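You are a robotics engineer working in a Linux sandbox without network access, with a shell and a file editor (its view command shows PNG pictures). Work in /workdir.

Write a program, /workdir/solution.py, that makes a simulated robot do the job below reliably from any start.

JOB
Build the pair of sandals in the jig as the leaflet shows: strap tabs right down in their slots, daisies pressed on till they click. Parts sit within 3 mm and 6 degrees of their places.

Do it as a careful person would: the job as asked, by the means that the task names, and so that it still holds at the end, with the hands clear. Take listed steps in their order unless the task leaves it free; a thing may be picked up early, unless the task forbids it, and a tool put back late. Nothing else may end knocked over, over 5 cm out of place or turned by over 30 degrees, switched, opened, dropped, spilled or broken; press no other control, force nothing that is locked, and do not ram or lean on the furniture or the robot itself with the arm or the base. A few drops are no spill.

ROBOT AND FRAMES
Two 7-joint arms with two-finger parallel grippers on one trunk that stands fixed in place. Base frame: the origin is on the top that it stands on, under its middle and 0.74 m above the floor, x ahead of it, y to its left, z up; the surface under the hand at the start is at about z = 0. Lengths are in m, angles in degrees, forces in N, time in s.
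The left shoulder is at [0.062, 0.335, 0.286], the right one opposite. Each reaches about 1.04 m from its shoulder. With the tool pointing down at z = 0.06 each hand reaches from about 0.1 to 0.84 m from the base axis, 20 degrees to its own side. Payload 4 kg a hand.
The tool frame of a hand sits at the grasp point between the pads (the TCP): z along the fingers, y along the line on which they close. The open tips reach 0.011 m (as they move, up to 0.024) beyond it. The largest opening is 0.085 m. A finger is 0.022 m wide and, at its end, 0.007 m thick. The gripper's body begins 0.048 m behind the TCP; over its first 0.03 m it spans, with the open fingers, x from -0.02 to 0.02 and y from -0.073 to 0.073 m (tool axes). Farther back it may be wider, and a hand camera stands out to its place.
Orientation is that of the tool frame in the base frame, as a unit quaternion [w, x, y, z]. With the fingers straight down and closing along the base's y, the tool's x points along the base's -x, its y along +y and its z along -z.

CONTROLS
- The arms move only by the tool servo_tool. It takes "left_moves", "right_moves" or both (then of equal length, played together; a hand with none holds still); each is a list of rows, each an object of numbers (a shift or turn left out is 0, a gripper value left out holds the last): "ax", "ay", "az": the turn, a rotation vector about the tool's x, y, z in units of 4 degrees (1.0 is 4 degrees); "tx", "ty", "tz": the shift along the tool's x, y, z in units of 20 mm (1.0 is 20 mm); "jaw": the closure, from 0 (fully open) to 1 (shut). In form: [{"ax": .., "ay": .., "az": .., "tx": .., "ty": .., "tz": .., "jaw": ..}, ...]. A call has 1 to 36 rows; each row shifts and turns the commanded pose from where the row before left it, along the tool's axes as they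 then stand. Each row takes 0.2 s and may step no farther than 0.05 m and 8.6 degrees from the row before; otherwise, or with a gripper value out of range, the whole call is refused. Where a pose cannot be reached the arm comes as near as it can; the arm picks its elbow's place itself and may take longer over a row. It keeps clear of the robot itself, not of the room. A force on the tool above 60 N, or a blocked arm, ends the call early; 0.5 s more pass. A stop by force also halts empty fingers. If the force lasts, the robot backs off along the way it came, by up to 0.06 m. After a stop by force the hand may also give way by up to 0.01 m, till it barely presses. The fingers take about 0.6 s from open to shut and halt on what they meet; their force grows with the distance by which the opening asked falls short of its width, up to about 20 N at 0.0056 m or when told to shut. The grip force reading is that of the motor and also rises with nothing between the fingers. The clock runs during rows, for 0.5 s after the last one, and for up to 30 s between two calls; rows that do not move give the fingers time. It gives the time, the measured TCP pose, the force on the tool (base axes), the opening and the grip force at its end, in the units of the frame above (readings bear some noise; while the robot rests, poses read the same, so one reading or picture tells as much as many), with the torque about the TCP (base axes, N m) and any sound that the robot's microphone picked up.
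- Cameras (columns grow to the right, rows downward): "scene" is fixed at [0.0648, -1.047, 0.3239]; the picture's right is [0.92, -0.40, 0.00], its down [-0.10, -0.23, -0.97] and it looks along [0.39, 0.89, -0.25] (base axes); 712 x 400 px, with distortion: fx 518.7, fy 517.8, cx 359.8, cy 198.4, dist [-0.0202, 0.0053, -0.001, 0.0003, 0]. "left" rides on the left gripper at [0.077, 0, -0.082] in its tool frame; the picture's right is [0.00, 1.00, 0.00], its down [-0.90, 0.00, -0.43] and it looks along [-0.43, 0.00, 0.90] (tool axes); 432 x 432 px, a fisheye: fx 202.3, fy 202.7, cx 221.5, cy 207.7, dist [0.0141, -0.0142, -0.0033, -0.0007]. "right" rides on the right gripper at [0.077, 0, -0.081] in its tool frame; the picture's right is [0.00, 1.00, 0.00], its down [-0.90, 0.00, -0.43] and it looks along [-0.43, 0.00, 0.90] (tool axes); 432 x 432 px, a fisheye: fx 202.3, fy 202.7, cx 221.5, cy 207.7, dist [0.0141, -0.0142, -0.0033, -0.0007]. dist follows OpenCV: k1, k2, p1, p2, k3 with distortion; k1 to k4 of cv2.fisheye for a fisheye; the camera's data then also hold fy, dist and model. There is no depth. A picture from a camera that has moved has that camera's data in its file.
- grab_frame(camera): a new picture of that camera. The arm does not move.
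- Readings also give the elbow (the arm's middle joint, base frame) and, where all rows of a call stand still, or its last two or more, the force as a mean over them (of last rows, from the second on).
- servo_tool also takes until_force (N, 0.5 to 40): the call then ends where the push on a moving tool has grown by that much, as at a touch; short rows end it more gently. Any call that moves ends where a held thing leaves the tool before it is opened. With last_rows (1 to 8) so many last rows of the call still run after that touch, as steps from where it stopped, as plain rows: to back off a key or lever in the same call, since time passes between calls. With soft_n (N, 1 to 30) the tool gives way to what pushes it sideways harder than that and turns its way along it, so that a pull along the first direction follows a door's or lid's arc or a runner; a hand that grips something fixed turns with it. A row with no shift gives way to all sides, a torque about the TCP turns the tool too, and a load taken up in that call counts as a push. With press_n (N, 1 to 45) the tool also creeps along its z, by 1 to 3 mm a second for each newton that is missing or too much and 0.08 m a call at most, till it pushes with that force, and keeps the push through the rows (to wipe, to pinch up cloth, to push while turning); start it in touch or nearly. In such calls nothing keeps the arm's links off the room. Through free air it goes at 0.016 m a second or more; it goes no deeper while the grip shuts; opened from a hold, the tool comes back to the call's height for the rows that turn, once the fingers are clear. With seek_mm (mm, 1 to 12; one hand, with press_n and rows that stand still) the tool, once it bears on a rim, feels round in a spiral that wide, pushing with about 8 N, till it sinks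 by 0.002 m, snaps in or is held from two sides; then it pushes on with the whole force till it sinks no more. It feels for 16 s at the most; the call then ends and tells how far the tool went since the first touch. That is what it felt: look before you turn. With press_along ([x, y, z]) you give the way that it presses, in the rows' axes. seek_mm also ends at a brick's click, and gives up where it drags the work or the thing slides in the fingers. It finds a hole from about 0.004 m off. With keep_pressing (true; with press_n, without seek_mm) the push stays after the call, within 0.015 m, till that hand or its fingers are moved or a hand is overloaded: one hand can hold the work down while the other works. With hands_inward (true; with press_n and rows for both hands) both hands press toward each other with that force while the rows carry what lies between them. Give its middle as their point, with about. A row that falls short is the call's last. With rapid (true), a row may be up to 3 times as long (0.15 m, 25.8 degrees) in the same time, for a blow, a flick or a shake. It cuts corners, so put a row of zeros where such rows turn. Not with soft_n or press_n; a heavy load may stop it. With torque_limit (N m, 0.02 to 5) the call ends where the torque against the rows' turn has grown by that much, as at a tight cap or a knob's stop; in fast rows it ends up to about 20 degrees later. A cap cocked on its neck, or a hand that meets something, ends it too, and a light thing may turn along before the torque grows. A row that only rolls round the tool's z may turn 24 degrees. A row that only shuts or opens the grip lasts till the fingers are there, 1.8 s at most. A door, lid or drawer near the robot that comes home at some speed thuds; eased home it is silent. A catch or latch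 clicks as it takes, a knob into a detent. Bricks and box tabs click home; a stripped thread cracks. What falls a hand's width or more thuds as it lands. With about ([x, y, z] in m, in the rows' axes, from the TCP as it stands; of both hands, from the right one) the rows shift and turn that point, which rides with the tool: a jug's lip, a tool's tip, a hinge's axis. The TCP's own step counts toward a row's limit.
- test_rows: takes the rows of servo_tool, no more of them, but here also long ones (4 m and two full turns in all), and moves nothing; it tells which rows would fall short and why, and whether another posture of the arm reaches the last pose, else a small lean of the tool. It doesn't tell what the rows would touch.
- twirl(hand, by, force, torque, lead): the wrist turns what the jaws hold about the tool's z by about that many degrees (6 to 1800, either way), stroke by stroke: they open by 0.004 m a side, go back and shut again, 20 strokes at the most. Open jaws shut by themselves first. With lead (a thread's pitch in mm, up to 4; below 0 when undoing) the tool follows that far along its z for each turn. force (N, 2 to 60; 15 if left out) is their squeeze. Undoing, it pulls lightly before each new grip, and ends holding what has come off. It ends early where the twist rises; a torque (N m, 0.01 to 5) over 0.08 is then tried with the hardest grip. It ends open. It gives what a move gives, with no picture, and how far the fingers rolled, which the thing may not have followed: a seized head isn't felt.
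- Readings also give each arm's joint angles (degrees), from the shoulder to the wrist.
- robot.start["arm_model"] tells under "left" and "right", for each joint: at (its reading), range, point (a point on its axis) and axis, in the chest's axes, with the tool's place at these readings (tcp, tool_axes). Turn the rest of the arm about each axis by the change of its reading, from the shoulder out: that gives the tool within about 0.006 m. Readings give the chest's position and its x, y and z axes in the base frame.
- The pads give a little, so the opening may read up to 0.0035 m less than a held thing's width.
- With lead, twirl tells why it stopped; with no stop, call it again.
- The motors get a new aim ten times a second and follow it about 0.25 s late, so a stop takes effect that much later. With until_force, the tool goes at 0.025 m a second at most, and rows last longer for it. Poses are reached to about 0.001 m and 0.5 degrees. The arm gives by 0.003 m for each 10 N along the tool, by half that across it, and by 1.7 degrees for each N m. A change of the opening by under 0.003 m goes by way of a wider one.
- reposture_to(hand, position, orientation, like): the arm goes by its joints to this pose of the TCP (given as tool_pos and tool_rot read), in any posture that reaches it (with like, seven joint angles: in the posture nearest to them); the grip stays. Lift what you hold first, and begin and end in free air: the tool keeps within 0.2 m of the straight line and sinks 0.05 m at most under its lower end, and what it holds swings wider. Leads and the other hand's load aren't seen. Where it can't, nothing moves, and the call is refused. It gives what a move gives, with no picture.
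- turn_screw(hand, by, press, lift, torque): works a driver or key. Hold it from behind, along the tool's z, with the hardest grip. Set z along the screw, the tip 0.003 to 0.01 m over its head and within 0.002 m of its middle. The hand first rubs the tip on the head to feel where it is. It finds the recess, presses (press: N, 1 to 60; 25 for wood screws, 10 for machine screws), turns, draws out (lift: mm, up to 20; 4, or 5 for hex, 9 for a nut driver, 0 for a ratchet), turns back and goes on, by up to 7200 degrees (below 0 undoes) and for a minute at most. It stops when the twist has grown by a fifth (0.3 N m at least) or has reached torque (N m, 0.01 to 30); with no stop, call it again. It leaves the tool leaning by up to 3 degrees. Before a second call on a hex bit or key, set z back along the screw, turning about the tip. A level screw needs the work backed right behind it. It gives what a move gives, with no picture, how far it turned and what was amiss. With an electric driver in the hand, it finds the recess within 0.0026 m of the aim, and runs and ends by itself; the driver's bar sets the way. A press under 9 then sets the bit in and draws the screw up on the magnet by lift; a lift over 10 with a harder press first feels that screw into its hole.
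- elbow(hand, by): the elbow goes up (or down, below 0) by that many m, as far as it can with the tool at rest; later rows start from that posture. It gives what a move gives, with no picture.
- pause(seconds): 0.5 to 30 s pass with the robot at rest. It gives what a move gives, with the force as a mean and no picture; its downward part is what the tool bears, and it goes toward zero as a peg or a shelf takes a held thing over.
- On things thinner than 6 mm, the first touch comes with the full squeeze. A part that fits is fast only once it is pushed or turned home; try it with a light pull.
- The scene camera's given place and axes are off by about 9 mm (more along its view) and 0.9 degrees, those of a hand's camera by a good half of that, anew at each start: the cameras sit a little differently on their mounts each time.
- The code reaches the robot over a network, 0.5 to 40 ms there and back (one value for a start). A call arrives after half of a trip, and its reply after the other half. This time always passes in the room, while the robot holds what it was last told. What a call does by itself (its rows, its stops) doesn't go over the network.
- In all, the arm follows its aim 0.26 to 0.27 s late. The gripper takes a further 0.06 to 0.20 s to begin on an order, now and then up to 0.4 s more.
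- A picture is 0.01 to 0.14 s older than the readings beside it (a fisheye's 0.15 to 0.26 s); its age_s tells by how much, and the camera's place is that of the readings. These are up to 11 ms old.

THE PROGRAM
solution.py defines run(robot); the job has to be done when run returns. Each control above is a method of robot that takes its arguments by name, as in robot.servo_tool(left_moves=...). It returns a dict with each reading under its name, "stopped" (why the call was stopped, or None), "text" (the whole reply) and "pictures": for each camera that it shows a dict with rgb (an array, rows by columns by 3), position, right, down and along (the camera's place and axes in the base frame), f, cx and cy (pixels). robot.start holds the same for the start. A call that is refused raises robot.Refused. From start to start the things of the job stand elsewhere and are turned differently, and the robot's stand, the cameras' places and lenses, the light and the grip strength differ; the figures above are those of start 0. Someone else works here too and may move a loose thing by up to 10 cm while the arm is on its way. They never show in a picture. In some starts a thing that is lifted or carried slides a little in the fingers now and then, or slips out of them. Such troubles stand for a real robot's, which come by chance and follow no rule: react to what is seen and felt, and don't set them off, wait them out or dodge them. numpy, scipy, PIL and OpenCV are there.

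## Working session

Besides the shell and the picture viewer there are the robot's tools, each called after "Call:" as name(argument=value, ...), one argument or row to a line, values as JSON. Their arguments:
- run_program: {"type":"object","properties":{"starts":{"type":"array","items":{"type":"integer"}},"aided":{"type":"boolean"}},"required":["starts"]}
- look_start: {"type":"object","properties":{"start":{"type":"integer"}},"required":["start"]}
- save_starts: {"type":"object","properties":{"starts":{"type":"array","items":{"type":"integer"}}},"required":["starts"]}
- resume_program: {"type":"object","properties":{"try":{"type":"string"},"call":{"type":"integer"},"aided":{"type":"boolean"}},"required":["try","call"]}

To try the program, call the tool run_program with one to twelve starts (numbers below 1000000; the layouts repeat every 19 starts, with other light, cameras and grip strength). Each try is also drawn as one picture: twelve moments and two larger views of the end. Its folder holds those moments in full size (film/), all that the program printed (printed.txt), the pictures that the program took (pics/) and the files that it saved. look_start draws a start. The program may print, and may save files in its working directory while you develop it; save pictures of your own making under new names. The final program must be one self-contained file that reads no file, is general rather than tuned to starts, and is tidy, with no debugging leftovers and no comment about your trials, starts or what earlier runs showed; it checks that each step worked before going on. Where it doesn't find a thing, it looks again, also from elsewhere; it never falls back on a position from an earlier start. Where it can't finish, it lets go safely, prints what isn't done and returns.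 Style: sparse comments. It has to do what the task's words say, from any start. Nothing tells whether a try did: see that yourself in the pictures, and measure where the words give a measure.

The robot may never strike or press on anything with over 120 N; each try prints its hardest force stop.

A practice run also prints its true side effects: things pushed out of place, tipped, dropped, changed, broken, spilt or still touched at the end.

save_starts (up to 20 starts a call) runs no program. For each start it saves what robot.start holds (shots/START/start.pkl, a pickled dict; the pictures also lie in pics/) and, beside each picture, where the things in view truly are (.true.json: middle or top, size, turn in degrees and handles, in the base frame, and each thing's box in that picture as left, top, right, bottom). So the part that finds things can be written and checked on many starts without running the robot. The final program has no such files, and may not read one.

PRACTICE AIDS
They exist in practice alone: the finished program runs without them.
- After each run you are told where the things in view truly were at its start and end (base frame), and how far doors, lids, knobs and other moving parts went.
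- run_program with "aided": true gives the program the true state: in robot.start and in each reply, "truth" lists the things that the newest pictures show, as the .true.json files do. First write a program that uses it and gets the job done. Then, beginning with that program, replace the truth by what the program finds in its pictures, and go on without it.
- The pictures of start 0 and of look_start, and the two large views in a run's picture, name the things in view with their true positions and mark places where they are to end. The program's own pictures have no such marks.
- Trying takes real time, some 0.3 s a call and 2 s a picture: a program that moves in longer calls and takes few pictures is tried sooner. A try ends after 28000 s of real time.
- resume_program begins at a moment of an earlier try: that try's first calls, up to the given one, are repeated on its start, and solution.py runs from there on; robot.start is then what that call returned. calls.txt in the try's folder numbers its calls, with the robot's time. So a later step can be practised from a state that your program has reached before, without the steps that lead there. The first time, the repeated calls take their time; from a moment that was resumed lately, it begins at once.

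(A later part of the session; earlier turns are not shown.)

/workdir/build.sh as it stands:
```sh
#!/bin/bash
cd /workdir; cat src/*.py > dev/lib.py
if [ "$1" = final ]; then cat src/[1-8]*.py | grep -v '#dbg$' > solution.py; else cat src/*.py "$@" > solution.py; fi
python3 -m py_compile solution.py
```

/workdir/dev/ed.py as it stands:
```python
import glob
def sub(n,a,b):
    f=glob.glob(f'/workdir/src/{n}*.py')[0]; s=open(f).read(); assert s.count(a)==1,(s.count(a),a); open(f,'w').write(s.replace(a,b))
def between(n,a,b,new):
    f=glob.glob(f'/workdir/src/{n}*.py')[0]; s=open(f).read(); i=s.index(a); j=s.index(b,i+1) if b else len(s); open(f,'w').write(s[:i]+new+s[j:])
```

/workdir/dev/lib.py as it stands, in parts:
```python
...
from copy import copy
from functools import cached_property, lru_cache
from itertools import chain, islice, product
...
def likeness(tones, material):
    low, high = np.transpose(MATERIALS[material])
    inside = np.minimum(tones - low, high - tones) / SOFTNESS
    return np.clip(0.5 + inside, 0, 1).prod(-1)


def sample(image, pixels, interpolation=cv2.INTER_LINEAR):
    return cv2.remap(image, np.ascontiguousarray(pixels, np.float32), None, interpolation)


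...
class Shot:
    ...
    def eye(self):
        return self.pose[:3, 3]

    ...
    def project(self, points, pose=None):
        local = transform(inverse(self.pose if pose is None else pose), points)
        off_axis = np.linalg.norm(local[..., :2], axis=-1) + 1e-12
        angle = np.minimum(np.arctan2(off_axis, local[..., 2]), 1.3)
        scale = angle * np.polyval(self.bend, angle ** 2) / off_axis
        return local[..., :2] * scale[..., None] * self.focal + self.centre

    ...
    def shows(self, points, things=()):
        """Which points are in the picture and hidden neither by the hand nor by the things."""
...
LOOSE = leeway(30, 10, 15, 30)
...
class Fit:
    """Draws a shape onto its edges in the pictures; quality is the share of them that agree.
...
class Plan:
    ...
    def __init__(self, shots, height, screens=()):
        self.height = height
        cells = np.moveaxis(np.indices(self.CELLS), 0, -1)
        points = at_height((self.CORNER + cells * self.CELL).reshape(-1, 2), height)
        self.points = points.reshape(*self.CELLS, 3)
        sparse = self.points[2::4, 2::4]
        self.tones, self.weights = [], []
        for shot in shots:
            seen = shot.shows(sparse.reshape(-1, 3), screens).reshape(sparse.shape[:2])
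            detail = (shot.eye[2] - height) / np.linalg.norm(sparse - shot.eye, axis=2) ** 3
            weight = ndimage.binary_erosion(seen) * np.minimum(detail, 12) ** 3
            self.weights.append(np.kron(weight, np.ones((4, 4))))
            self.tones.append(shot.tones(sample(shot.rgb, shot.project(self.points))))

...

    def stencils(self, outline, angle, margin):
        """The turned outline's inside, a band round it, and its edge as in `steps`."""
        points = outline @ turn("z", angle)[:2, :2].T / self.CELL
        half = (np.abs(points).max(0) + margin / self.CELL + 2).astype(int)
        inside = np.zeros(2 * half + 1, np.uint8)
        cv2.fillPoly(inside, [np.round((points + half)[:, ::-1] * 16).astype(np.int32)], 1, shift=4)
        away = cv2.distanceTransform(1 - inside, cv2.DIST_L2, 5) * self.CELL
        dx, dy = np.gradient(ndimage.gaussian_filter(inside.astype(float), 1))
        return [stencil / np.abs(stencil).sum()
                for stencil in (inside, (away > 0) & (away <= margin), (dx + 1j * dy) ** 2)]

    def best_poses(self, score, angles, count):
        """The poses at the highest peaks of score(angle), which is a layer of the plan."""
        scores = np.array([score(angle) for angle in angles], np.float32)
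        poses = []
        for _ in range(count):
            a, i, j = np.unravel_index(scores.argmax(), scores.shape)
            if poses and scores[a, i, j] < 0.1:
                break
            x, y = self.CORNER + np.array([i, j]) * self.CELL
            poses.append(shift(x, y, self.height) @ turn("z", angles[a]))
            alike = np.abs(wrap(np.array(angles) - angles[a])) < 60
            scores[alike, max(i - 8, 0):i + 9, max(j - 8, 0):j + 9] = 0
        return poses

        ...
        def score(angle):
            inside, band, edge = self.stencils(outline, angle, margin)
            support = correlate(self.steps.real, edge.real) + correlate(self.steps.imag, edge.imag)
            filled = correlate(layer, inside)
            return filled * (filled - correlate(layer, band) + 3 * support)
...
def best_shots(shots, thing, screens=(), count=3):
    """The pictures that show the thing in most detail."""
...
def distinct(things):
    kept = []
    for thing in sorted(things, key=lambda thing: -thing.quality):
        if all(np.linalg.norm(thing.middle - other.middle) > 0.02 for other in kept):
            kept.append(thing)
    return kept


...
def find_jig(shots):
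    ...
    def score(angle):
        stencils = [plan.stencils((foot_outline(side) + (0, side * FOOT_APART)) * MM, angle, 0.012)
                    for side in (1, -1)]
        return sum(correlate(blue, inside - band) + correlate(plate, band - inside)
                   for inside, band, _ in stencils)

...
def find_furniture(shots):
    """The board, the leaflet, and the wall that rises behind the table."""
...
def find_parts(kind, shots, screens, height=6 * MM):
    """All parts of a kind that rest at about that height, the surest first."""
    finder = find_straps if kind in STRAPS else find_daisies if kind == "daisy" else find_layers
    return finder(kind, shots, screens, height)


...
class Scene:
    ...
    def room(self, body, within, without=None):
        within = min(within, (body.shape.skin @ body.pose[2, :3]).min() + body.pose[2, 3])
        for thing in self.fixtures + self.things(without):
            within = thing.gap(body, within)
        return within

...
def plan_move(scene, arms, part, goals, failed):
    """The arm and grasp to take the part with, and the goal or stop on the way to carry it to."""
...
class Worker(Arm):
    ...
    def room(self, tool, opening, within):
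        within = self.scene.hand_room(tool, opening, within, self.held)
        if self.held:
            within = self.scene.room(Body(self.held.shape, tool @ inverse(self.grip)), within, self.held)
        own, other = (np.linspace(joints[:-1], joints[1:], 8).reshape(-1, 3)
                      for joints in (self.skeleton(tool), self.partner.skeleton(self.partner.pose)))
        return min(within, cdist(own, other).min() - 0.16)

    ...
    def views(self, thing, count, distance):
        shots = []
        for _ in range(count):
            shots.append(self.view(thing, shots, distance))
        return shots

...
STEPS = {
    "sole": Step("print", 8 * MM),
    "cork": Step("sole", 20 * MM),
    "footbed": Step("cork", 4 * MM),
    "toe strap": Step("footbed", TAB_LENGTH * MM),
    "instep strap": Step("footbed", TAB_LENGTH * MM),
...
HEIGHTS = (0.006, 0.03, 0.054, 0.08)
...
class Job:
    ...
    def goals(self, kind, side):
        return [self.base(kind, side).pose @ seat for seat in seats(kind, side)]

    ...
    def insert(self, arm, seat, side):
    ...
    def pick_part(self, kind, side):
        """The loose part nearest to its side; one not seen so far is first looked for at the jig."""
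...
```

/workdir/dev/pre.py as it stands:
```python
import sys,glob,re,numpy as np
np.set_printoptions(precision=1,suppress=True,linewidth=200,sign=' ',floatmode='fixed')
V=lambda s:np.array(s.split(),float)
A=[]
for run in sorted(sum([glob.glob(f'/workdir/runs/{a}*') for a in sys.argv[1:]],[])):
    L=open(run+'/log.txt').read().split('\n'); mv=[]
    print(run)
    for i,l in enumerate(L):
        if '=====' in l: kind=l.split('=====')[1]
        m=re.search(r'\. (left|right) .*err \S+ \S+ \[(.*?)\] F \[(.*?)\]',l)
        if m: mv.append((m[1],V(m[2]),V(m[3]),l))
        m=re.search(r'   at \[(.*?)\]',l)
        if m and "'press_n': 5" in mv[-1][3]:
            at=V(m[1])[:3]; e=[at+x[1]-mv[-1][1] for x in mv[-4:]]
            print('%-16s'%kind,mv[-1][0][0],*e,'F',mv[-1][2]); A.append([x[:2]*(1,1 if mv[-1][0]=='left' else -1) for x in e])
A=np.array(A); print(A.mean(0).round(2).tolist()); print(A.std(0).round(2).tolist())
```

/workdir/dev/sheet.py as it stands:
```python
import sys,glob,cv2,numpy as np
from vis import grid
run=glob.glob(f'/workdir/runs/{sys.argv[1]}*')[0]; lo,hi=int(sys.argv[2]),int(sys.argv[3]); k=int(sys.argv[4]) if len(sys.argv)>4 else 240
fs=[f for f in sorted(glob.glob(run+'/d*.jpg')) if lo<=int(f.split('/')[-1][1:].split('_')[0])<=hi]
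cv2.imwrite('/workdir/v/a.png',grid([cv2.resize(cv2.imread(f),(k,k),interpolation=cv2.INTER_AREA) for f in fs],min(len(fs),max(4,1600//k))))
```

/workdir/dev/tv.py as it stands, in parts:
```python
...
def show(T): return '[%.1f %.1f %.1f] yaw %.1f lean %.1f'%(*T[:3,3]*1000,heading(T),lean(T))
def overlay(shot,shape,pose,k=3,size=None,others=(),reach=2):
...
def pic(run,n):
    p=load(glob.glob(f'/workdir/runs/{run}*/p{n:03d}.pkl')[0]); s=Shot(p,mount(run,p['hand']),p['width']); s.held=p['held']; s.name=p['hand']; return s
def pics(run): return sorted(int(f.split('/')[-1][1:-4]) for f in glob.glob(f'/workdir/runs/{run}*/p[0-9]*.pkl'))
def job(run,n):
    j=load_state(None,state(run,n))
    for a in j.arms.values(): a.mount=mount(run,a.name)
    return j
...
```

Call:
run_program(
  starts=[83,84,85,86,87,88,89,90,91,92,93,94],
)

```text
start 83: the simulator could not run this start; take another

start 84: the program ran to its end; ended at 1101 s after 671 calls; force stops 0; side effects: none; picture: runs/022_start84/film.png
truly, at the start (base frame, m): sandal jig middle [0.286, -0.16, 0.019], turned -90.0 degrees; left rubber sole middle [0.294, 0.129, 0.023], turned -90.0 degrees; left cork platform middle [0.294, 0.024, 0.017], turned -90.0 degrees; left footbed middle [0.283, 0.302, 0.012], turned 74.0 degrees; toe strap middle [0.544, 0.191, 0.026], turned -120.0 degrees; instep strap middle [0.536, 0.104, 0.031], turned -48.0 degrees; right rubber sole middle [0.294, -0.344, 0.023], turned -90.0 degrees; right cork platform middle [0.321, -0.622, 0.015], turned -113.0 degrees; right footbed middle [0.326, -0.455, 0.014], turned -95.0 degrees; toe strap middle [0.459, -0.38, 0.037], turned -90.0 degrees; instep strap middle [0.519, -0.491, 0.01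], turned -95.0 degrees; daisy middle [0.455, -0.005, 0.014], turned -141.0 degrees; daisy middle [0.534, -0.431, 0.005], turned -94.0 degrees; sandal leaflet middle [0.594, -0.16, 0.133], turned -90.0 degrees; sandal board middle [0.324, -0.16, 0.013], turned -90.0 degrees
truly, at the end (base frame, m): sandal jig middle [0.286, -0.16, 0.019], turned -90.0 degrees; left rubber sole middle [0.29, -0.105, 0.035], turned -90.0 degrees; left cork platform middle [0.289, -0.105, 0.037], turned -90.0 degrees; left footbed middle [0.289, -0.105, 0.05], turned -90.0 degrees; toe strap middle [0.33, -0.104, 0.066], turned -90.0 degrees; instep strap middle [0.277, -0.1, 0.071], turned -90.0 degrees; right rubber sole middle [0.29, -0.216, 0.035], turned -90.0 degrees; right cork platform middle [0.29, -0.216, 0.037], turned -90.0 degrees; right footbed middle [0.29, -0.216, 0.05], turned -90.0 degrees; toe strap middle [0.33, -0.217, 0.066], turned -90.0 degrees; instep strap middle [0.278, -0.22, 0.071], turned 90.0 degrees; daisy middle [0.33, -0.104, 0.092], turned -134.0 degrees; daisy middle [0.33, -0.217, 0.092], turned -135.0 degrees; sandal leaflet middle [0.594, -0.16, 0.133], turned -90.0 degrees; sandal board middle [0.324, -0.16, 0.013], turned -90.0 degrees
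Both sandals are built.

start 85: the program ran to its end; ended at 947 s after 591 calls; force stops 0; side effects: none; picture: runs/022_start85/film.png
truly, at the start (base frame, m): sandal jig middle [0.336, -0.11, 0.019], turned -90.0 degrees; left rubber sole middle [0.344, 0.179, 0.023], turned -90.0 degrees; left cork platform middle [0.344, 0.074, 0.017], turned -90.0 degrees; left footbed middle [0.426, 0.362, 0.012], turned -165.0 degrees; toe strap middle [0.519, 0.194, 0.03], turned -7.0 degrees; instep strap middle [0.519, 0.02, 0.019], turned 50.0 degrees; right rubber sole middle [0.344, -0.294, 0.023], turned -90.0 degrees; right cork platform middle [0.316, -0.598, 0.013], turned -103.0 degrees; right footbed middle [0.331, -0.473, 0.014], turned 91.0 degrees; toe strap middle [0.489, -0.255, 0.035], turned 88.0 degrees; instep strap middle [0.443, -0.417, 0.019], turned 105.0 degrees; daisy middle [0.498, -0.029, 0.014], turned -44.0 degrees; daisy middle [0.487, -0.563, 0.013], turned -46.0 degrees; sandal board middle [0.374, -0.11, 0.013], turned -90.0 degrees; sandal leaflet middle [0.644, -0.11, 0.133], turned -90.0 degrees
truly, at the end (base frame, m): sandal jig middle [0.336, -0.11, 0.019], turned -90.0 degrees; left rubber sole middle [0.339, -0.055, 0.035], turned -90.0 degrees; left cork platform middle [0.339, -0.055, 0.037], turned -90.0 degrees; left footbed middle [0.339, -0.055, 0.05], turned -90.0 degrees; toe strap middle [0.38, -0.055, 0.066], turned 90.0 degrees; instep strap middle [0.327, -0.051, 0.071], turned -90.0 degrees; right rubber sole middle [0.34, -0.166, 0.035], turned -90.0 degrees; right cork platform middle [0.339, -0.166, 0.037], turned -90.0 degrees; right footbed middle [0.339, -0.165, 0.05],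 turned -90.0 degrees; toe strap middle [0.379, -0.166, 0.066], turned 90.0 degrees; instep strap middle [0.327, -0.17, 0.071], turned 90.0 degrees; daisy middle [0.38, -0.055, 0.092], turned 0.0 degrees; daisy middle [0.379, -0.166, 0.092], turned 44.0 degrees
Both sandals are built.

start 86: the program ran to its end; ended at 945 s after 587 calls; force stops 0; side effects: none; picture: runs/022_start86/film.png
truly, at the start (base frame, m): sandal jig middle [0.336, -0.21, 0.019], turned -90.0 degrees; left rubber sole middle [0.344, 0.079, 0.023], turned -90.0 degrees; left cork platform middle [0.344, -0.026, 0.017], turned -90.0 degrees; left footbed middle [0.321, 0.2, 0.014], turned 101.0 degrees; toe strap middle [0.58, 0.242, 0.014], turned 121.0 degrees; instep strap middle [0.509, 0.01, 0.042], turned -90.0 degrees; right rubber sole middle [0.344, -0.394, 0.023], turned -90.0 degrees; right cork platform middle [0.287, -0.666, 0.016], turned -62.0 degrees; right footbed middle [0.344, -0.499, 0.014], turned -90.0 degrees; toe strap middle [0.509, -0.43, 0.037], turned -90.0 degrees; instep strap middle [0.492, -0.516, 0.04], turned 47.0 degrees; daisy middle [0.61, 0.17, 0.005], turned 176.0 degrees; daisy middle [0.484, -0.205, 0.014], turned -73.0 degrees; sandal board middle [0.374, -0.21, 0.013], turned -90.0 degrees; sandal leaflet middle [0.644, -0.21, 0.133], turned -90.0 degrees
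truly, at the end (base frame, m): sandal jig middle [0.336, -0.21, 0.019], turned -90.0 degrees; left rubber sole middle [0.34, -0.155, 0.035], turned -90.0 degrees; left cork platform middle [0.34, -0.155, 0.037], turned -89.0 degrees; left footbed middle [0.34, -0.155, 0.05], turned -89.0 degrees; toe strap middle [0.38, -0.155, 0.066], turned 91.0 degrees; instep strap middle [0.328, -0.151, 0.071], turned -89.0 degrees; right rubber sole middle [0.339, -0.265, 0.035], turned -90.0 degrees; right cork platform middle [0.339, -0.265, 0.037], turned -90.0 degrees; right footbed middle [0.339, -0.265, 0.05], turned -90.0 degrees; toe strap middle [0.378, -0.265, 0.066], turned 90.0 degrees; instep strap middle [0.327, -0.27, 0.071], turned 90.0 degrees; daisy middle [0.38, -0.155, 0.092], turned 136.0 degrees; daisy middle [0.378, -0.265, 0.092], turned -45.0 degrees; sandal board middle [0.374, -0.21, 0.013], turned -90.0 degrees; sandal leaflet middle [0.644, -0.21, 0.133], turned -90.0 degrees
Both sandals are built.

start 87: the program ran to its end; ended at 775 s after 509 calls; force stops 0; side effects: none; picture: runs/022_start87/film.png
truly, at the start (base frame, m): sandal jig middle [0.336, -0.21, 0.019], turned -90.0 degrees; left rubber sole middle [0.344, 0.079, 0.023], turned -90.0 degrees; left cork platform middle [0.344, -0.026, 0.017], turned -90.0 degrees; left footbed middle [0.465, 0.231, 0.014], turned -97.0 degrees; toe strap middle [0.587, 0.128, 0.026], turned -21.0 degrees; instep strap middle [0.471, -0.007, 0.04], turned 99.0 degrees; right rubber sole middle [0.344, -0.394, 0.023], turned -90.0 degrees; right cork platform middle [0.359, -0.655, 0.017], turned 174.0 degrees; right footbed middle [0.344, -0.499, 0.014], turned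 -90.0 degrees; toe strap middle [0.527, -0.465, 0.031], turned -142.0 degrees; instep strap middle [0.482, -0.627, 0.04], turned 134.0 degrees; daisy middle [0.483, -0.095, 0.014], turned -162.0 degrees; daisy middle [0.51, -0.264, 0.014], turned 91.0 degrees; sandal leaflet middle [0.644, -0.21, 0.133], turned -90.0 degrees; sandal board middle [0.374, -0.21, 0.013], turned -90.0 degrees
truly, at the end (base frame, m): sandal jig middle [0.336, -0.21, 0.019], turned -90.0 degrees; left rubber sole middle [0.34, -0.156, 0.035], turned -90.0 degrees; left cork platform middle [0.34, -0.156, 0.037], turned -90.0 degrees; left footbed middle [0.34, -0.156, 0.05], turned -90.0 degrees; toe strap middle [0.381, -0.156, 0.066], turned 90.0 degrees; instep strap middle [0.329, -0.152, 0.071], turned 90.0 degrees; right rubber sole middle [0.34, -0.266, 0.035], turned -90.0 degrees; right cork platform middle [0.34, -0.266, 0.037], turned -90.0 degrees; right footbed middle [0.34, -0.266, 0.05], turned -90.0 degrees; toe strap middle [0.38, -0.266, 0.066], turned -90.0 degrees; instep strap middle [0.328, -0.271, 0.071], turned 90.0 degrees; daisy middle [0.381, -0.156, 0.092], turned 89.0 degrees; daisy middle [0.38, -0.266, 0.092], turned 44.0 degrees; sandal board middle [0.374, -0.21, 0.013], turned -90.0 degrees; sandal leaflet middle [0.644, -0.21, 0.133], turned -90.0 degrees
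Both sandals are built.

start 88: the simulator could not run this start; take another

start 89: the simulator could not run this start; take another

start 90: the program did not end by itself; ended at 82 s after 46 calls; force stops 0; side effects: none; picture: runs/022_start90/film.png
truly, at the start (base frame, m): sandal jig middle [0.336, -0.16, 0.019], turned -90.0 degrees; left rubber sole middle [0.344, 0.129, 0.023], turned -90.0 degrees; left cork platform middle [0.344, 0.024, 0.017], turned -90.0 degrees; left footbed middle [0.39, 0.325, 0.011], turned 139.0 degrees; toe strap middle [0.573, 0.129, 0.026], turned -140.0 degrees; instep strap middle [0.473, 0.046, 0.04], turned 67.0 degrees; right rubber sole middle [0.344, -0.344, 0.023], turned -90.0 degrees; right cork platform middle [0.289, -0.63, 0.016], turned -2.0 degrees; right footbed middle [0.344, -0.449, 0.014], turned -90.0 degrees; toe strap middle [0.509, -0.38, 0.037], turned -90.0 degrees; instep strap middle [0.602, -0.477, 0.031], turned -170.0 degrees; daisy middle [0.671, 0.178, 0.005], turned 114.0 degrees; daisy middle [0.598, -0.415, 0.005], turned -41.0 degrees; sandal leaflet middle [0.644, -0.16, 0.133], turned -90.0 degrees; sandal board middle [0.374, -0.16, 0.013], turned -90.0 degrees
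truly, at the end (base frame, m): sandal jig middle [0.336, -0.16, 0.019], turned -90.0 degrees; left rubber sole middle [0.344, 0.129, 0.023], turned -90.0 degrees; left cork platform middle [0.344, 0.024, 0.017], turned -90.0 degrees; left footbed middle [0.39, 0.325, 0.011], turned 139.0 degrees; toe strap middle [0.573, 0.129, 0.026], turned -140.0 degrees; instep strap middle [0.473, 0.046, 0.04], turned 67.0 degrees; right rubber sole middle [0.344, -0.344, 0.023], turned -90.0 degrees; right cork platform middle [0.289, -0.63, 0.016], turned -2.0 degrees; right footbed middle [0.344, -0.449, 0.014], turned -90.0 degrees; toe strap middle [0.509, -0.38, 0.037], turned -90.0 degrees; instep strap middle [0.602, -0.477, 0.031], turned -170.0 degrees; daisy middle [0.671, 0.178, 0.005], turned 114.0 degrees; daisy middle [0.598, -0.415, 0.005], turned -41.0 degrees

start 91: the program ran to its end; ended at 879 s after 553 calls; force stops 0; side effects: none; picture: runs/022_start91/film.png
truly, at the start (base frame, m): sandal jig middle [0.336, -0.01, 0.019], turned -90.0 degrees; left rubber sole middle [0.344, 0.279, 0.023], turned -90.0 degrees; left cork platform middle [0.344, 0.174, 0.017], turned -90.0 degrees; left footbed middle [0.376, 0.48, 0.011], turned 22.0 degrees; toe strap middle [0.509, 0.33, 0.037], turned -90.0 degrees; instep strap middle [0.58, 0.238, 0.031], turned 18.0 degrees; right rubber sole middle [0.344, -0.194, 0.023], turned -90.0 degrees; right cork platform middle [0.322, -0.476, 0.016], turned 150.0 degrees; right footbed middle [0.344, -0.299, 0.014], turned -90.0 degrees; toe strap middle [0.571, -0.276, 0.026], turned -51.0 degrees; instep strap middle [0.476, -0.433, 0.019], turned -8.0 degrees; daisy middle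 [0.514, 0.02, 0.014], turned 35.0 degrees; daisy middle [0.486, -0.093, 0.014], turned -146.0 degrees; sandal leaflet middle [0.644, -0.01, 0.133], turned -90.0 degrees; sandal board middle [0.374, -0.01, 0.013], turned -90.0 degrees
truly, at the end (base frame, m): sandal jig middle [0.336, -0.01, 0.019], turned -90.0 degrees; left rubber sole middle [0.34, 0.046, 0.035], turned -89.0 degrees; left cork platform middle [0.34, 0.046, 0.037], turned -89.0 degrees; left footbed middle [0.34, 0.046, 0.05], turned -89.0 degrees; toe strap middle [0.379, 0.047, 0.066], turned -89.0 degrees; instep strap middle [0.328, 0.051, 0.071], turned 91.0 degrees; right rubber sole middle [0.34, -0.064, 0.035], turned -90.0 degrees; right cork platform middle [0.341, -0.064, 0.037], turned -90.0 degrees; right footbed middle [0.341, -0.064, 0.05], turned -90.0 degrees; toe strap middle [0.38, -0.064, 0.066], turned 90.0 degrees; instep strap middle [0.329, -0.068, 0.071], turned 90.0 degrees; daisy middle [0.379, 0.047, 0.092], turned -180.0 degrees; daisy middle [0.38, -0.064, 0.092], turned -91.0 degrees
Both sandals are built.

start 92: the program ran to its end; ended at 801 s after 511 calls; force stops 0; side effects: none; picture: runs/022_start92/film.png
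truly, at the start (base frame, m): sandal jig middle [0.336, -0.16, 0.019], turned -90.0 degrees; left rubber sole middle [0.344, 0.129, 0.023], turned -90.0 degrees; left cork platform middle [0.344, 0.024, 0.017], turned -90.0 degrees; left footbed middle [0.32, 0.277, 0.014], turned -81.0 degrees; toe strap middle [0.53, 0.245, 0.03], turned -5.0 degrees; instep strap middle [0.568, 0.111, 0.031], turned 5.0 degrees; right rubber sole middle [0.344, -0.344, 0.023], turned -90.0 degrees; right cork platform middle [0.404, -0.631, 0.015], turned -179.0 degrees; right footbed middle [0.344, -0.449, 0.014], turned -90.0 degrees; toe strap middle [0.509, -0.38, 0.037], turned -90.0 degrees; instep strap middle [0.58, -0.55, 0.031], turned -179.0 degrees; daisy middle [0.617, 0.169, 0.005], turned 20.0 degrees; daisy middle [0.61, -0.414, 0.005], turned 142.0 degrees; sandal leaflet middle [0.644, -0.16, 0.133], turned -90.0 degrees; sandal board middle [0.374, -0.16, 0.013], turned -90.0 degrees
truly, at the end (base frame, m): sandal jig middle [0.336, -0.16, 0.019], turned -90.0 degrees; left rubber sole middle [0.339, -0.105, 0.035], turned -90.0 degrees; left cork platform middle [0.339, -0.105, 0.037], turned -90.0 degrees; left footbed middle [0.339, -0.105, 0.05], turned -90.0 degrees; toe strap middle [0.378, -0.104, 0.066], turned 89.0 degrees; instep strap middle [0.327, -0.1, 0.071], turned -91.0 degrees; right rubber sole middle [0.339, -0.215, 0.035], turned -90.0 degrees; right cork platform middle [0.339, -0.215, 0.037], turned -90.0 degrees; right footbed middle [0.34, -0.215, 0.05], turned -90.0 degrees; toe strap middle [0.379, -0.216, 0.066], turned -90.0 degrees; instep strap middle [0.327, -0.22, 0.071], turned -91.0 degrees; daisy middle [0.378, -0.104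, 0.092], turned -45.0 degrees; daisy middle [0.379, -0.216, 0.092], turned -91.0 degrees; sandal board middle [0.374, -0.16, 0.013], turned -90.0 degrees; sandal leaflet middle [0.644, -0.16, 0.133], turned -90.0 degrees
Both sandals are built.

start 93: the simulator could not run this start; take another

start 94: the program ran to its end; ended at 852 s after 545 calls; force stops 0; side effects: none; picture: runs/022_start94/film.png
truly, at the start (base frame, m): sandal jig middle [0.336, -0.01, 0.019], turned -90.0 degrees; left rubber sole middle [0.344, 0.279, 0.023], turned -90.0 degrees; left cork platform middle [0.359, 0.171, 0.017], turned -88.0 degrees; left footbed middle [0.335, 0.453, 0.012], turned 52.0 degrees; toe strap middle [0.478, 0.431, 0.03], turned 68.0 degrees; instep strap middle [0.581, 0.233, 0.031], turned 25.0 degrees; right rubber sole middle [0.344, -0.194, 0.023], turned -90.0 degrees; right cork platform middle [0.315, -0.453, 0.017], turned -87.0 degrees; right footbed middle [0.304, -0.321, 0.014], turned -68.0 degrees; toe strap middle [0.509, -0.23, 0.037], turned -90.0 degrees; instep strap middle [0.65, -0.369, 0.031], turned 151.0 degrees; daisy middle [0.499, 0.078, 0.014], turned -51.0 degrees; daisy middle [0.505, -0.44, 0.014], turned 78.0 degrees; sandal leaflet middle [0.644, -0.01, 0.133], turned -90.0 degrees; sandal board middle [0.374, -0.01, 0.013], turned -90.0 degrees
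truly, at the end (base frame, m): sandal jig middle [0.336, -0.01, 0.019], turned -90.0 degrees; left rubber sole middle [0.339, 0.045, 0.035], turned -90.0 degrees; left cork platform middle [0.338, 0.045, 0.037], turned -90.0 degrees; left footbed middle [0.338, 0.045, 0.05], turned -90.0 degrees; toe strap middle [0.378, 0.046, 0.066], turned 90.0 degrees; instep strap middle [0.326, 0.05, 0.071], turned 90.0 degrees; right rubber sole middle [0.34, -0.065, 0.035], turned -90.0 degrees; right cork platform middle [0.34, -0.065, 0.037], turned -90.0 degrees; right footbed middle [0.34, -0.065, 0.05], turned -90.0 degrees; toe strap middle [0.38, -0.066, 0.066], turned -90.0 degrees; instep strap middle [0.327, -0.07, 0.071], turned 90.0 degrees; daisy middle [0.378, 0.046, 0.092], turned 1.0 degrees; daisy middle [0.38, -0.066, 0.092], turned 135.0 degrees
Both sandals are built.
```

```bash
cd /workdir; ls -d runs/022*; cat runs/022_start90/printed.txt; tail -5 runs/022_start90/log.txt | cut -c1-200; for s in 83 88 89 93; do ls runs/022_start$s 2>/dev/null | wc -l; tail -2 runs/022_start$s/log.txt | cut -c1-150; done; free -m; cat /sys/fs/cgroup/memory.max /sys/fs/cgroup/memory.events /sys/fs/cgroup/memory.peak 2>/dev/null; df -h /workdir | tail -1; du -sh runs
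```

```text
runs/022_start83
runs/022_start84
runs/022_start85
runs/022_start86
runs/022_start87
runs/022_start88
runs/022_start89
runs/022_start90
runs/022_start91
runs/022_start92
runs/022_start93
runs/022_start94
  36    72    . right 11  err 2.6 0.2 [ 403.9 -157.8  269.8] F [ 0.  -0.4  0.7] J [ 31  13   6  99  -1  68 -23] w 85.1 
  37    72 calibrated [338.8 -159.4 9.2] yaw 0.2 lean 0.0 0.9561002995291722
  39    75    . right 13  err 3.4 0.1 [ 417.  -381.   249.5] F [ 0.3 -0.4  0.4] J [ 14  11  26 106  -5  64 -60] w 85.1 
  42    78    . right 13  err 1.9 0.3 [ 519.2 -517.8  310.7] F [ 0.5 -0.3  0.6] J [-13  26  16  72  -7  82  28] w 85.1 
  45    82    . right 13  err 3.5 0.3 [ 422.9 -678.4  251.6] F [-0.1  0.2 -0.9] J [-44  29   1  78  -1  73 120] w 85.1 
20
  46    81 survey sole [(1, '[343.6 179.6 8.6] yaw 0.3 lean 0.6', '0.95'), (-1, '[344.3 -294.4 8.9] yaw 0.3 lean 0.4', '0.93')]
  46    81 survey cork [(1, '[310.6 59.5 9.3] yaw -0.5 lean 0.1', '0.82'), (-1, '[267.7 -552.5 9.0] yaw 155.5 lean 0.5', '0.81'), (-1, '[331.0 63.1 8.
20
  46    84 survey sole [(1, '[293.8 179.7 8.1] yaw 0.2 lean 0.7', '0.91'), (-1, '[294.2 -294.8 7.7] yaw 0.1 lean 0.5', '0.83'), (1, '[272.0 -299.7 7.1
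  46    84 survey cork [(-1, '[405.5 -537.5 8.5] yaw -170.3 lean 0.6', '0.84'), (1, '[293.7 73.5 9.3] yaw 0.0 lean 1.0', '0.79'), (-1, '[272.9 79.8 8.
20
  46    82 survey sole [(-1, '[344.7 -345.4 8.3] yaw 0.2 lean 0.1', '0.96'), (1, '[344.2 129.7 8.2] yaw 0.2 lean 0.6', '0.94'), (1, '[322.8 -350.1 8.0
  46    82 survey cork [(1, '[343.9 24.6 8.5] yaw -0.0 lean 0.7', '0.85'), (-1, '[255.6 -567.5 8.6] yaw 170.9 lean 0.8', '0.80'), (-1, '[320.2 25.5 6.
20
  46    82 survey sole [(1, '[294.9 179.3 8.0] yaw 0.1 lean 0.4', '0.93'), (-1, '[295.0 -294.6 8.7] yaw 0.2 lean 0.3', '0.90'), (1, '[272.2 -299.4 8.3
  46    82 survey cork [(-1, '[301.0 -588.2 5.3] yaw 150.7 lean 6.6', '0.82'), (1, '[223.7 64.3 10.0] yaw -175.1 lean 0.9', '0.80'), (-1, '[245.5 59.7
               total        used        free      shared  buff/cache   available
Mem:            3984         352        3200          13         664        3632
Swap:              0           0           0
/dev/vda        252G  4.7G   77G   6% /
3.2G	runs
```

```bash
cd /workdir && grep -E "SETBACK|RETRY|SQUARE|UNSEATED|JIG MOVED|seek_mm" runs/022_*/log.txt | sed -E 's/ J \[[^]]*\]//; s/runs.022_start//; s/.log.txt//' | tr -s ' ' | cut -c1-230
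```

```text
84: 65 112 SETBACK the sole slipped out of the fingers
84: 341 524 SETBACK the toe strap sits oddly in the fingers
84: 602 980 SETBACK the daisy slipped out of the fingers
84: 644 1055 . right 3 {'press_n': 16, 'seek_mm': 3} err 0.4 0.6 [ 333.8 -217. 113.7] F [-1.4 0.3 1.2] w 28.3 the right tool went since the first touch: [0.0004, 0.0, -0.0003] heard: snap stopped in row 3: it sank and bears again,
85: 95 154 SETBACK the sole is no longer where it was
85: 260 418 SETBACK the footbed slipped out of the fingers
85: 528 856 . left 3 {'press_n': 16, 'seek_mm': 3} err 4.1 0.5 [378.9 -54.5 110.8] F [-0.5 0.3 1.3] w 28.5 the left tool went since the first touch: [0.0, -0.0005, -0.0008] heard: snap stopped in row 3: it sank and bears again, or
86: 139 219 SETBACK the cork slipped out of the fingers
86: 556 892 . right 3 {'press_n': 16, 'seek_mm': 3} err 5.4 0.3 [ 378.4 -266. 110.5] F [-0.2 -0.3 1.7] w 28.2 the right tool went since the first touch: [-0.003, 0.0008, -0.0043] heard: snap stopped in row 3: it sank and bears aga
91: 487 774 . left 3 {'press_n': 16, 'seek_mm': 3} err 5.4 0.4 [378.1 48.5 111.9] F [ 0.2 -0.6 0.8] w 28.3 the left tool went since the first touch: [-0.0019, 0.0032, -0.0042] heard: snap stopped in row 3: it sank and bears again,
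91: 522 827 . right 3 {'press_n': 16, 'seek_mm': 3} err 5.3 0.3 [376. -64.8 110.6] F [-0.7 -0.7 2.3] w 28.4 the right tool went since the first touch: [-0.0031, 0.0003, -0.0045] heard: snap stopped in row 3: it sank and bears agai
```

```bash
cd /workdir && (dmesg 2>/dev/null | grep -i -E "oom|killed" | tail -6 | cut -c1-200); cat > /tmp/m.py <<'E'
import sys,resource;sys.path.insert(0,'/workdir/dev')
from tv import *
M=lambda:resource.getrusage(0).ru_maxrss//1024
print('import',M())
run='022_start84'; shots=[pic(run,n) for n in pics(run) if n<=46]; shots+=shots[:2]; print(len(shots),M()); t=time.time()
b,l,w=find_furniture(shots); print('furn',M(),time.time()-t,show(b.pose),show(l.pose),show(w.pose))
print(show(find_jig(shots[:4]).pose),M(),time.time()-t)
for k in STEPS:
    f=find_parts(k,shots,[l]); print(k,M(),'%.1f'%(time.time()-t),[(show(p.pose),round(p.quality,2)) for p in f[:2]])
j=job(run,9999); 
for k in ('daisy',):
    part=j.pick_part(k,-1); plan_move(j.scene,list(j.arms.values()),part,j.goals(k,-1),[]); print(M(),time.time()-t)
E
python3 /tmp/m.py
```

```text
import 93
18 129
furn 566 9.766545057296753 [324.2 -160.3 -0.0] yaw -0.0 lean 0.0 [597.5 -160.0 0.0] yaw 0.0 lean 0.0 [700.0 -160.4 0.0] yaw -0.0 lean 0.0
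[289.6 -159.4 9.2] yaw 0.1 lean 0.0 566 13.531362771987915
sole 566 20.4 [('[294.1 129.4 8.1] yaw 0.2 lean 0.5', np.float64(0.91)), ('[294.4 -345.1 7.9] yaw 0.1 lean 0.2', np.float64(0.83))]
cork 566 27.4 [('[293.8 24.8 9.4] yaw 0.1 lean 0.1', np.float64(0.86)), ('[317.7 -627.6 -1.2] yaw -23.4 lean 16.2', np.float64(0.53))]
footbed 566 34.2 [('[283.1 301.5 6.5] yaw 164.7 lean 8.4', np.float64(0.88)), ('[325.8 -456.5 7.7] yaw -4.3 lean 0.6', np.float64(0.87))]
toe strap 566 36.1 [('[544.6 192.7 0.9] yaw -30.0 lean 2.4', np.float64(0.67)), ('[460.2 -388.9 46.7] yaw 154.9 lean 150.7', np.float64(0.44))]
instep strap 566 38.9 [('[538.0 105.3 -2.0] yaw 43.0 lean 2.0', np.float64(0.78)), ('[488.2 -489.1 13.0] yaw -5.5 lean 88.9', np.float64(0.76))]
daisy 566 41.9 [('[532.7 -431.9 -0.3] yaw -3.0 lean 7.0', np.float64(0.93)), ('[453.9 -5.3 9.5] yaw -6.2 lean 2.8', np.float64(0.89))]
plan r5/18(1.2) r0/15(1.1) 6
566 42.237300395965576
```

```bash
cd /workdir && cat > /tmp/e.py <<'E'
import sys;sys.path.insert(0,'/workdir/dev')
from ed import *
between('30','''        self.tones, self.weights = [], []''','    def stencils(','''        self.views = []
        for shot in shots:
            seen = shot.shows(sparse.reshape(-1, 3), screens).reshape(sparse.shape[:2])
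            detail = (shot.eye[2] - height) / np.linalg.norm(sparse - shot.eye, axis=2) ** 3
            weight = ndimage.binary_erosion(seen) * np.minimum(detail, 12) ** 3
            tones = shot.tones(sample(shot.rgb, shot.project(self.points)))
            self.views.append((tones.astype(np.float16), weight))

    def layers(self):
        for tones, weight in self.views:
            yield tones.astype(np.float32), weight.repeat(4, 0).repeat(4, 1)

    def blend(self, measure):
        total, weights = 0, 1e-9
        for tones, weight in self.layers():
            total, weights = total + weight * measure(tones), weights + weight
        return total / weights

    def material(self, name):
        return self.blend(lambda tones: likeness(tones, name))

    def bare_table(self):
        return reduce(np.maximum, (likeness(tones, "wood") * (weight > 1) for tones, weight in self.layers()))

    @cached_property
    def steps(self):
        """Edge strength as a complex number whose angle is twice that of the edge's normal."""
        def measure(tones):
            dx, dy = np.gradient(tones * np.float32((2, 2, 1)), axis=(0, 1))
            return ((dx + 1j * dy) ** 2).sum(2) / ((dx ** 2 + dy ** 2).sum(2) + 0.01)
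        return ndimage.gaussian_filter(self.blend(measure), 1)

''')
sub('30','np.array([score(angle) for angle in angles], np.float32)','np.fromiter(map(score, angles), (np.float32, self.CELLS), len(angles))')
sub('10','cached_property, lru_cache','cached_property, lru_cache, reduce')
E
python3 /tmp/e.py && ./build.sh && python3 /tmp/m.py; python3 -c "import numpy; print(numpy.__version__)"
```

```text
import 93
18 129
furn 323 9.594081401824951 [324.2 -160.3 -0.0] yaw -0.0 lean 0.0 [597.5 -160.0 0.0] yaw 0.0 lean 0.0 [700.0 -160.4 0.0] yaw -0.0 lean 0.0
[289.6 -159.4 9.2] yaw 0.1 lean 0.0 323 13.340972185134888
sole 323 20.0 [('[294.1 129.4 8.1] yaw 0.2 lean 0.5', np.float64(0.91)), ('[294.4 -345.1 7.9] yaw 0.1 lean 0.2', np.float64(0.83))]
cork 323 26.9 [('[293.8 24.8 9.4] yaw 0.1 lean 0.1', np.float64(0.86)), ('[317.7 -627.6 -1.2] yaw -23.4 lean 16.2', np.float64(0.53))]
footbed 323 33.6 [('[283.1 301.5 6.5] yaw 164.7 lean 8.4', np.float64(0.88)), ('[325.8 -456.5 7.7] yaw -4.3 lean 0.6', np.float64(0.87))]
toe strap 323 35.7 [('[544.6 192.7 0.9] yaw -30.0 lean 2.4', np.float64(0.67)), ('[460.2 -388.9 46.7] yaw 154.9 lean 150.7', np.float64(0.44))]
instep strap 323 38.5 [('[538.0 105.3 -2.0] yaw 43.0 lean 2.0', np.float64(0.78)), ('[488.2 -489.1 13.0] yaw -5.5 lean 88.9', np.float64(0.76))]
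daisy 323 41.6 [('[532.7 -431.9 -0.3] yaw -3.0 lean 7.0', np.float64(0.93)), ('[453.9 -5.3 9.5] yaw -6.2 lean 2.8', np.float64(0.89))]
plan r5/18(1.2) r0/15(1.1) 6
323 41.920796632766724
2.3.5
```

```bash
cd /workdir && python3 dev/pre.py 022 | grep -E "daisy|^\[|runs"; ./L 022_start84 325 360 | cut -c1-170; python3 dev/sheet.py 022_start84 330 362
```

```text
/workdir/runs/022_start83
/workdir/runs/022_start84
 daisy 1         l [  0.1   0.4  17.3] [  0.2   0.8  10.8] [ 0.3 -0.4  8.4] [ 0.1 -0.8  1.3] F [ 0.5  0.4  4.2]
 daisy -1        r [  0.3   0.9  18.0] [-0.2  1.1 13.1] [ 0.1 -0.3  7.8] [ 0.3 -0.2  1.0] F [-0.6  0.5  5.8]
/workdir/runs/022_start85
 daisy 1         l [ 0.9 -1.7 15.9] [ 1.3 -1.4 10.4] [-0.6  0.0  8.1] [ 0.1 -0.4  2.6] F [ 0.0 -0.8  3.2]
 daisy -1        r [-0.2  1.0 17.3] [-0.3  0.6 11.2] [ 0.7  0.1  9.0] [ 0.5  0.1  0.9] F [ 0.1 -0.7  4.7]
/workdir/runs/022_start86
 daisy 1         l [ 0.6 -0.2 17.3] [ 0.5 -0.4 10.1] [ 0.2  0.5  8.6] [-0.1  0.0  0.1] F [-0.8  1.7  4.3]
 daisy -1        r [  0.7   0.3  17.8] [  0.7   0.5  12.1] [ 0.5  0.1  7.8] [ 1.2  0.6  3.8] F [-0.1 -1.2  5.9]
/workdir/runs/022_start87
 daisy 1         l [-0.5 -0.4 15.7] [-0.4 -0.4  8.6] [-0.5 -0.1  8.8] [-0.2  0.0 -0.1] F [-1.0  1.5  5.6]
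 daisy -1        r [-0.6 -0.5 17.9] [-0.5 -0.7 11.2] [ 0.2  0.4  9.6] [ 0.4  0.2 -0.2] F [-1.1 -0.8  5.2]
/workdir/runs/022_start88
/workdir/runs/022_start89
/workdir/runs/022_start90
/workdir/runs/022_start91
 daisy 1         l [  0.1   0.2  17.4] [  0.1   0.6  10.9] [-0.0 -0.8  8.9] [-0.1 -1.4  3.6] F [-0.6  0.2  5.0]
 daisy -1        r [ 0.2 -1.8 17.1] [ 0.3 -1.3 10.8] [-0.4 -0.4  8.1] [ 0.1 -0.2  2.8] F [-1.2 -0.3  4.3]
/workdir/runs/022_start92
 daisy 1         l [-0.6  0.7 16.7] [-0.4  0.6  9.9] [-0.3  0.4  9.1] [ 0.0 -0.2  1.2] F [-1.3  0.5  6.1]
 daisy -1        r [-0.5 -0.7 18.5] [-0.1 -0.5 12.6] [-0.9 -0.2  9.5] [-0.2  0.0  0.6] F [-1.1  0.4  5.0]
/workdir/runs/022_start93
/workdir/runs/022_start94
 daisy 1         l [  0.8   0.9  16.6] [  0.8   0.8  10.4] [-0.1  0.5  7.6] [ 0.4  0.2 -0.8] F [-0.7  0.2  5.2]
 daisy -1        r [ 0.8 -0.1 18.0] [  0.2   0.1  11.5] [ 0.6 -0.9  8.8] [ 0.5 -0.6  0.1] F [-0.4 -0.3  5.6]
[[0.1, 0.08], [0.13, -0.03], [-0.07, 0.04], [0.07, -0.17]]
[[0.83, 0.8], [0.86, 0.8], [0.5, 0.42], [0.39, 0.39]]
 332 507 locate toe strap [452.5 -399.5 27.4] yaw -172.6 lean 90.8 d [ -7.7 -10.5 -19.3 60.8 15.5 -6.9] q 0.56
 332 507 plan r91/32(2.8) r0/60(2.7) r0/0(0.5) r0/0(0.3) 75
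 336 514 hover toe strap [452.8 -395.9 27.3] yaw -172.6 lean 90.7 d [ 0.3 3.5 -0.1 0. -0.1 0. ] q 0.44
 339 522 width 0.028 0.0277 off -0.1 0.3
 341 524 grip [-0.7 1.2 -0.6 -2. 0.8 2.4] q 0.27
 341 524 SETBACK the toe strap sits oddly in the fingers
 344 530 grip [-0.3 1.4 -0.9 -2.2 1.2 2.7] q 0.31
 345 531 . right 8 {'until_force': 2.5} err 54.8 0.0 [306. 118.2 54.8] F [-0.7 0.4 -0.3] w 28.0 stopped in row 1: touch
 350 549 . right UNWIND err 0.7 0.2 [420.5 -30.3 220.4] F [ 0.3 -0.1 0.1] w 38.2 
 359 562 locate toe strap [315.6 98.3 47.4] yaw -165.0 lean 99.0 d [ 9.4 -62.1 20.4 -97. 16.8 11.1] q 0.32
 359 562 sightings [('[326.0 110.8 55.8] yaw 9.9 lean 154.4', '0.90'), ('[333.4 -89.2 96.5] yaw -144.0 lean 172.0', '0.84'), ('[335.4 -58.9 109.7] yaw 5.8 lean 151.7', '0
```

View /workdir/v/a.png

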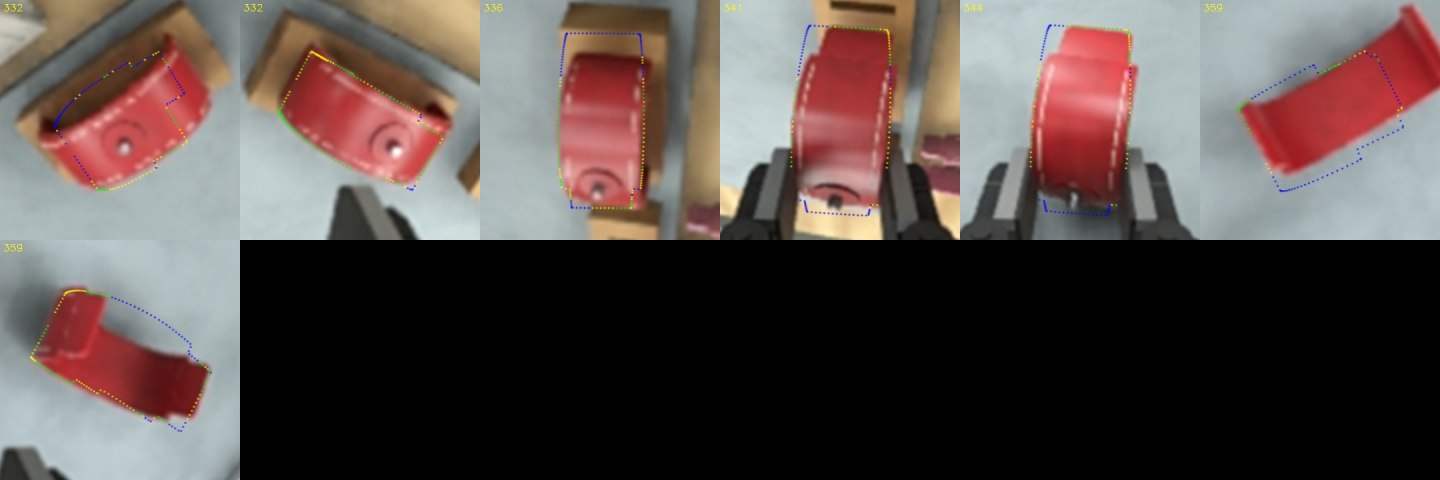

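```bash
cd /workdir && for k in sole cork footbed "toe strap" "instep strap" daisy; do echo "$k: $(grep -h -E " locate $k" runs/018_*/log.txt runs/022_*/log.txt | awk '{print $NF}' | sort -n | tr '\n' ' ' | sed 's/0\././g')"; done; grep -h sightings runs/018_*/log.txt runs/022_*/log.txt | cut -c1-330; cat > /tmp/p.py <<'E'
import sys;sys.path.insert(0,'/workdir/dev')
from tv import *
run='022_start84'; j=job(run,333); sc=j.scene; part=j.pick_part('toe strap',-1)
shots=[pic(run,n) for n in pics(run) if n<=359][-2:]
screens=[sc.leaflet,*sc.built.values()]
found=distinct([t for h in HEIGHTS for t in find_parts('toe strap',shots,screens,h)])
ims=[]
for t in found[1:4]:
    f=Fit(t.shape,best_shots(shots,t,screens),t.pose,LOOSE,(2,),screens); print(show(t.pose),t.quality,f.count,len(best_shots(shots,t,screens)),sc.room(t,.01,part))
    ims+=[overlay(s,t.shape,t.pose,3,(280,280),screens) for s in shots]
cv2.imwrite('/workdir/v/a.png',np.hstack(ims))
E
python3 /tmp/p.py
```

```text
sole: .00 .02 .03 .06 .09 .91 .92 .92 .93 .93 .94 .94 .94 .94 .94 .94 .94 .95 .95 .95 .95 .96 .96 .96 .96 .96 .96 .96 .96 .96 .97 .97 .97 .97 .97 .97 
cork: .00 .04 .06 .10 .43 .82 .82 .84 .84 .84 .85 .85 .85 .85 .85 .85 .85 .86 .86 .86 .86 .86 .86 .87 .87 .87 .87 .88 .89 .89 .89 .89 .91 
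footbed: .05 .81 .93 .93 .93 .93 .94 .94 .94 .94 .94 .94 .95 .95 .95 .95 .95 .95 .95 .95 .96 .96 .96 .96 .96 .96 .96 .96 .96 .97 
toe strap: .32 .56 .56 .63 .65 .67 .69 .70 .71 .72 .73 .73 .73 .73 .74 .76 .76 .76 .76 .77 .78 .78 .79 .79 .79 .81 .82 .83 .83 .84 .84 .85 .90 
instep strap: .66 .68 .68 .70 .70 .70 .72 .72 .72 .72 .73 .74 .74 .75 .75 .75 .75 .76 .76 .76 .76 .76 .77 .77 .78 .78 .78 .79 .80 .80 .80 .81 .81 .82 .82 .82 .83 .83 .86 
daisy: .00 .00 .77 .78 .78 .78 .79 .80 .83 .84 .84 .84 .84 .84 .85 .85 .86 .86 .88 .88 .88 .88 .88 .88 .89 .89 .89 .90 .90 .90 .90 .90 .90 .90 
 142   219 sightings [('[308.7 -26.1 9.2] yaw 170.2 lean 0.2', '0.87'), ('[236.6 -12.8 7.3] yaw -10.3 lean 3.7', '0.26')]
 182   290 sightings [('[525.2 -475.9 6.3] yaw -87.1 lean 9.4', '0.31')]
 197   325 sightings []
 219   371 sightings [('[251.7 -696.7 6.0] yaw -28.6 lean 6.1', '0.73'), ('[107.2 -627.0 60.2] yaw -99.8 lean 8.2', '0.25')]
 101   180 sightings [('[316.1 -272.9 9.4] yaw -0.4 lean 1.0', '0.89'), ('[121.9 -130.1 82.8] yaw 130.9 lean 1.6', '0.70'), ('[83.8 -76.1 67.0] yaw -59.9 lean 8.7', '0.60'), ('[76.3 -70.0 45.2] yaw -58.6 lean 5.5', '0.60'), ('[109.3 -119.3 69.2] yaw 130.3 lean 4.7', '0.52'), ('[134.6 -142.6 91.1] yaw -58.7 lean 5.6', '0.49')]
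 237   368 sightings [('[290.6 38.4 14.7] yaw 0.6 lean 9.9', '0.90'), ('[243.2 -396.0 17.6] yaw 4.7 lean 2.1', '0.31'), ('[289.4 26.2 42.7] yaw 173.7 lean 7.5', '0.29'), ('[226.5 -340.4 54.0] yaw 1.1 lean 8.0', '0.28'), ('[215.7 -377.2 29.6] yaw -5.7 lean 7.9', '0.28'), ('[246.5 -329.4 59.5] yaw 6.3 lean 7.5', '0.25'), ('[338.3 
  66   136 sightings [('[323.7 211.5 9.7] yaw -1.2 lean 1.0', '0.94'), ('[53.7 16.7 93.8] yaw -166.1 lean 0.9', '0.77'), ('[301.3 223.8 9.5] yaw 178.2 lean 3.2', '0.30')]
 109   183 sightings [('[338.8 -162.6 26.3] yaw -0.7 lean 22.5', '0.90'), ('[67.6 -11.1 82.9] yaw -177.6 lean 2.5', '0.55')]
  72   120 sightings [('[287.9 105.1 8.9] yaw 3.4 lean 0.5', '0.95'), ('[299.8 -310.7 30.3] yaw -153.9 lean 12.0', '0.71'), ('[318.5 -306.4 36.9] yaw 3.5 lean 4.5', '0.65'), ('[348.4 -244.2 78.6] yaw 11.1 lean 13.8', '0.63'), ('[309.7 -329.4 20.9] yaw -2.9 lean 3.5', '0.55'), ('[287.8 85.6 28.5] yaw 8.1 lean 3.3', '0.45'), ('[28
 359   562 sightings [('[326.0 110.8 55.8] yaw 9.9 lean 154.4', '0.90'), ('[333.4 -89.2 96.5] yaw -144.0 lean 172.0', '0.84'), ('[335.4 -58.9 109.7] yaw 5.8 lean 151.7', '0.63')]
 609   986 sightings [('[242.7 -829.9 3.8] yaw 16.8 lean 2.4', '0.70'), ('[386.8 -281.6 14.5] yaw 24.2 lean 24.5', '0.55'), ('[499.2 -151.0 41.1] yaw -145.1 lean 177.7', '0.26')]
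 102   165 sightings [('[323.2 -330.1 8.7] yaw -0.1 lean 0.3', '0.91'), ('[357.9 -73.4 40.2] yaw -2.0 lean 3.7', '0.50'), ('[337.7 -95.3 59.8] yaw 169.9 lean 4.1', '0.39'), ('[339.4 -112.0 78.4] yaw -177.7 lean 14.5', '0.37')]
 146   227 sightings [('[327.8 -101.3 21.5] yaw 5.7 lean 2.1', '0.30')]
 161   271 sightings [('[328.3 -101.2 23.2] yaw 7.7 lean 20.7', '0.86')]
[333.4 -89.2 96.5] yaw -144.0 lean 172.0 0.8440654125654312 69 1 -0.00401243501987851
[335.4 -58.9 109.7] yaw 5.8 lean 151.7 0.6312582335853273 63 1 -0.0010535372175815936
```

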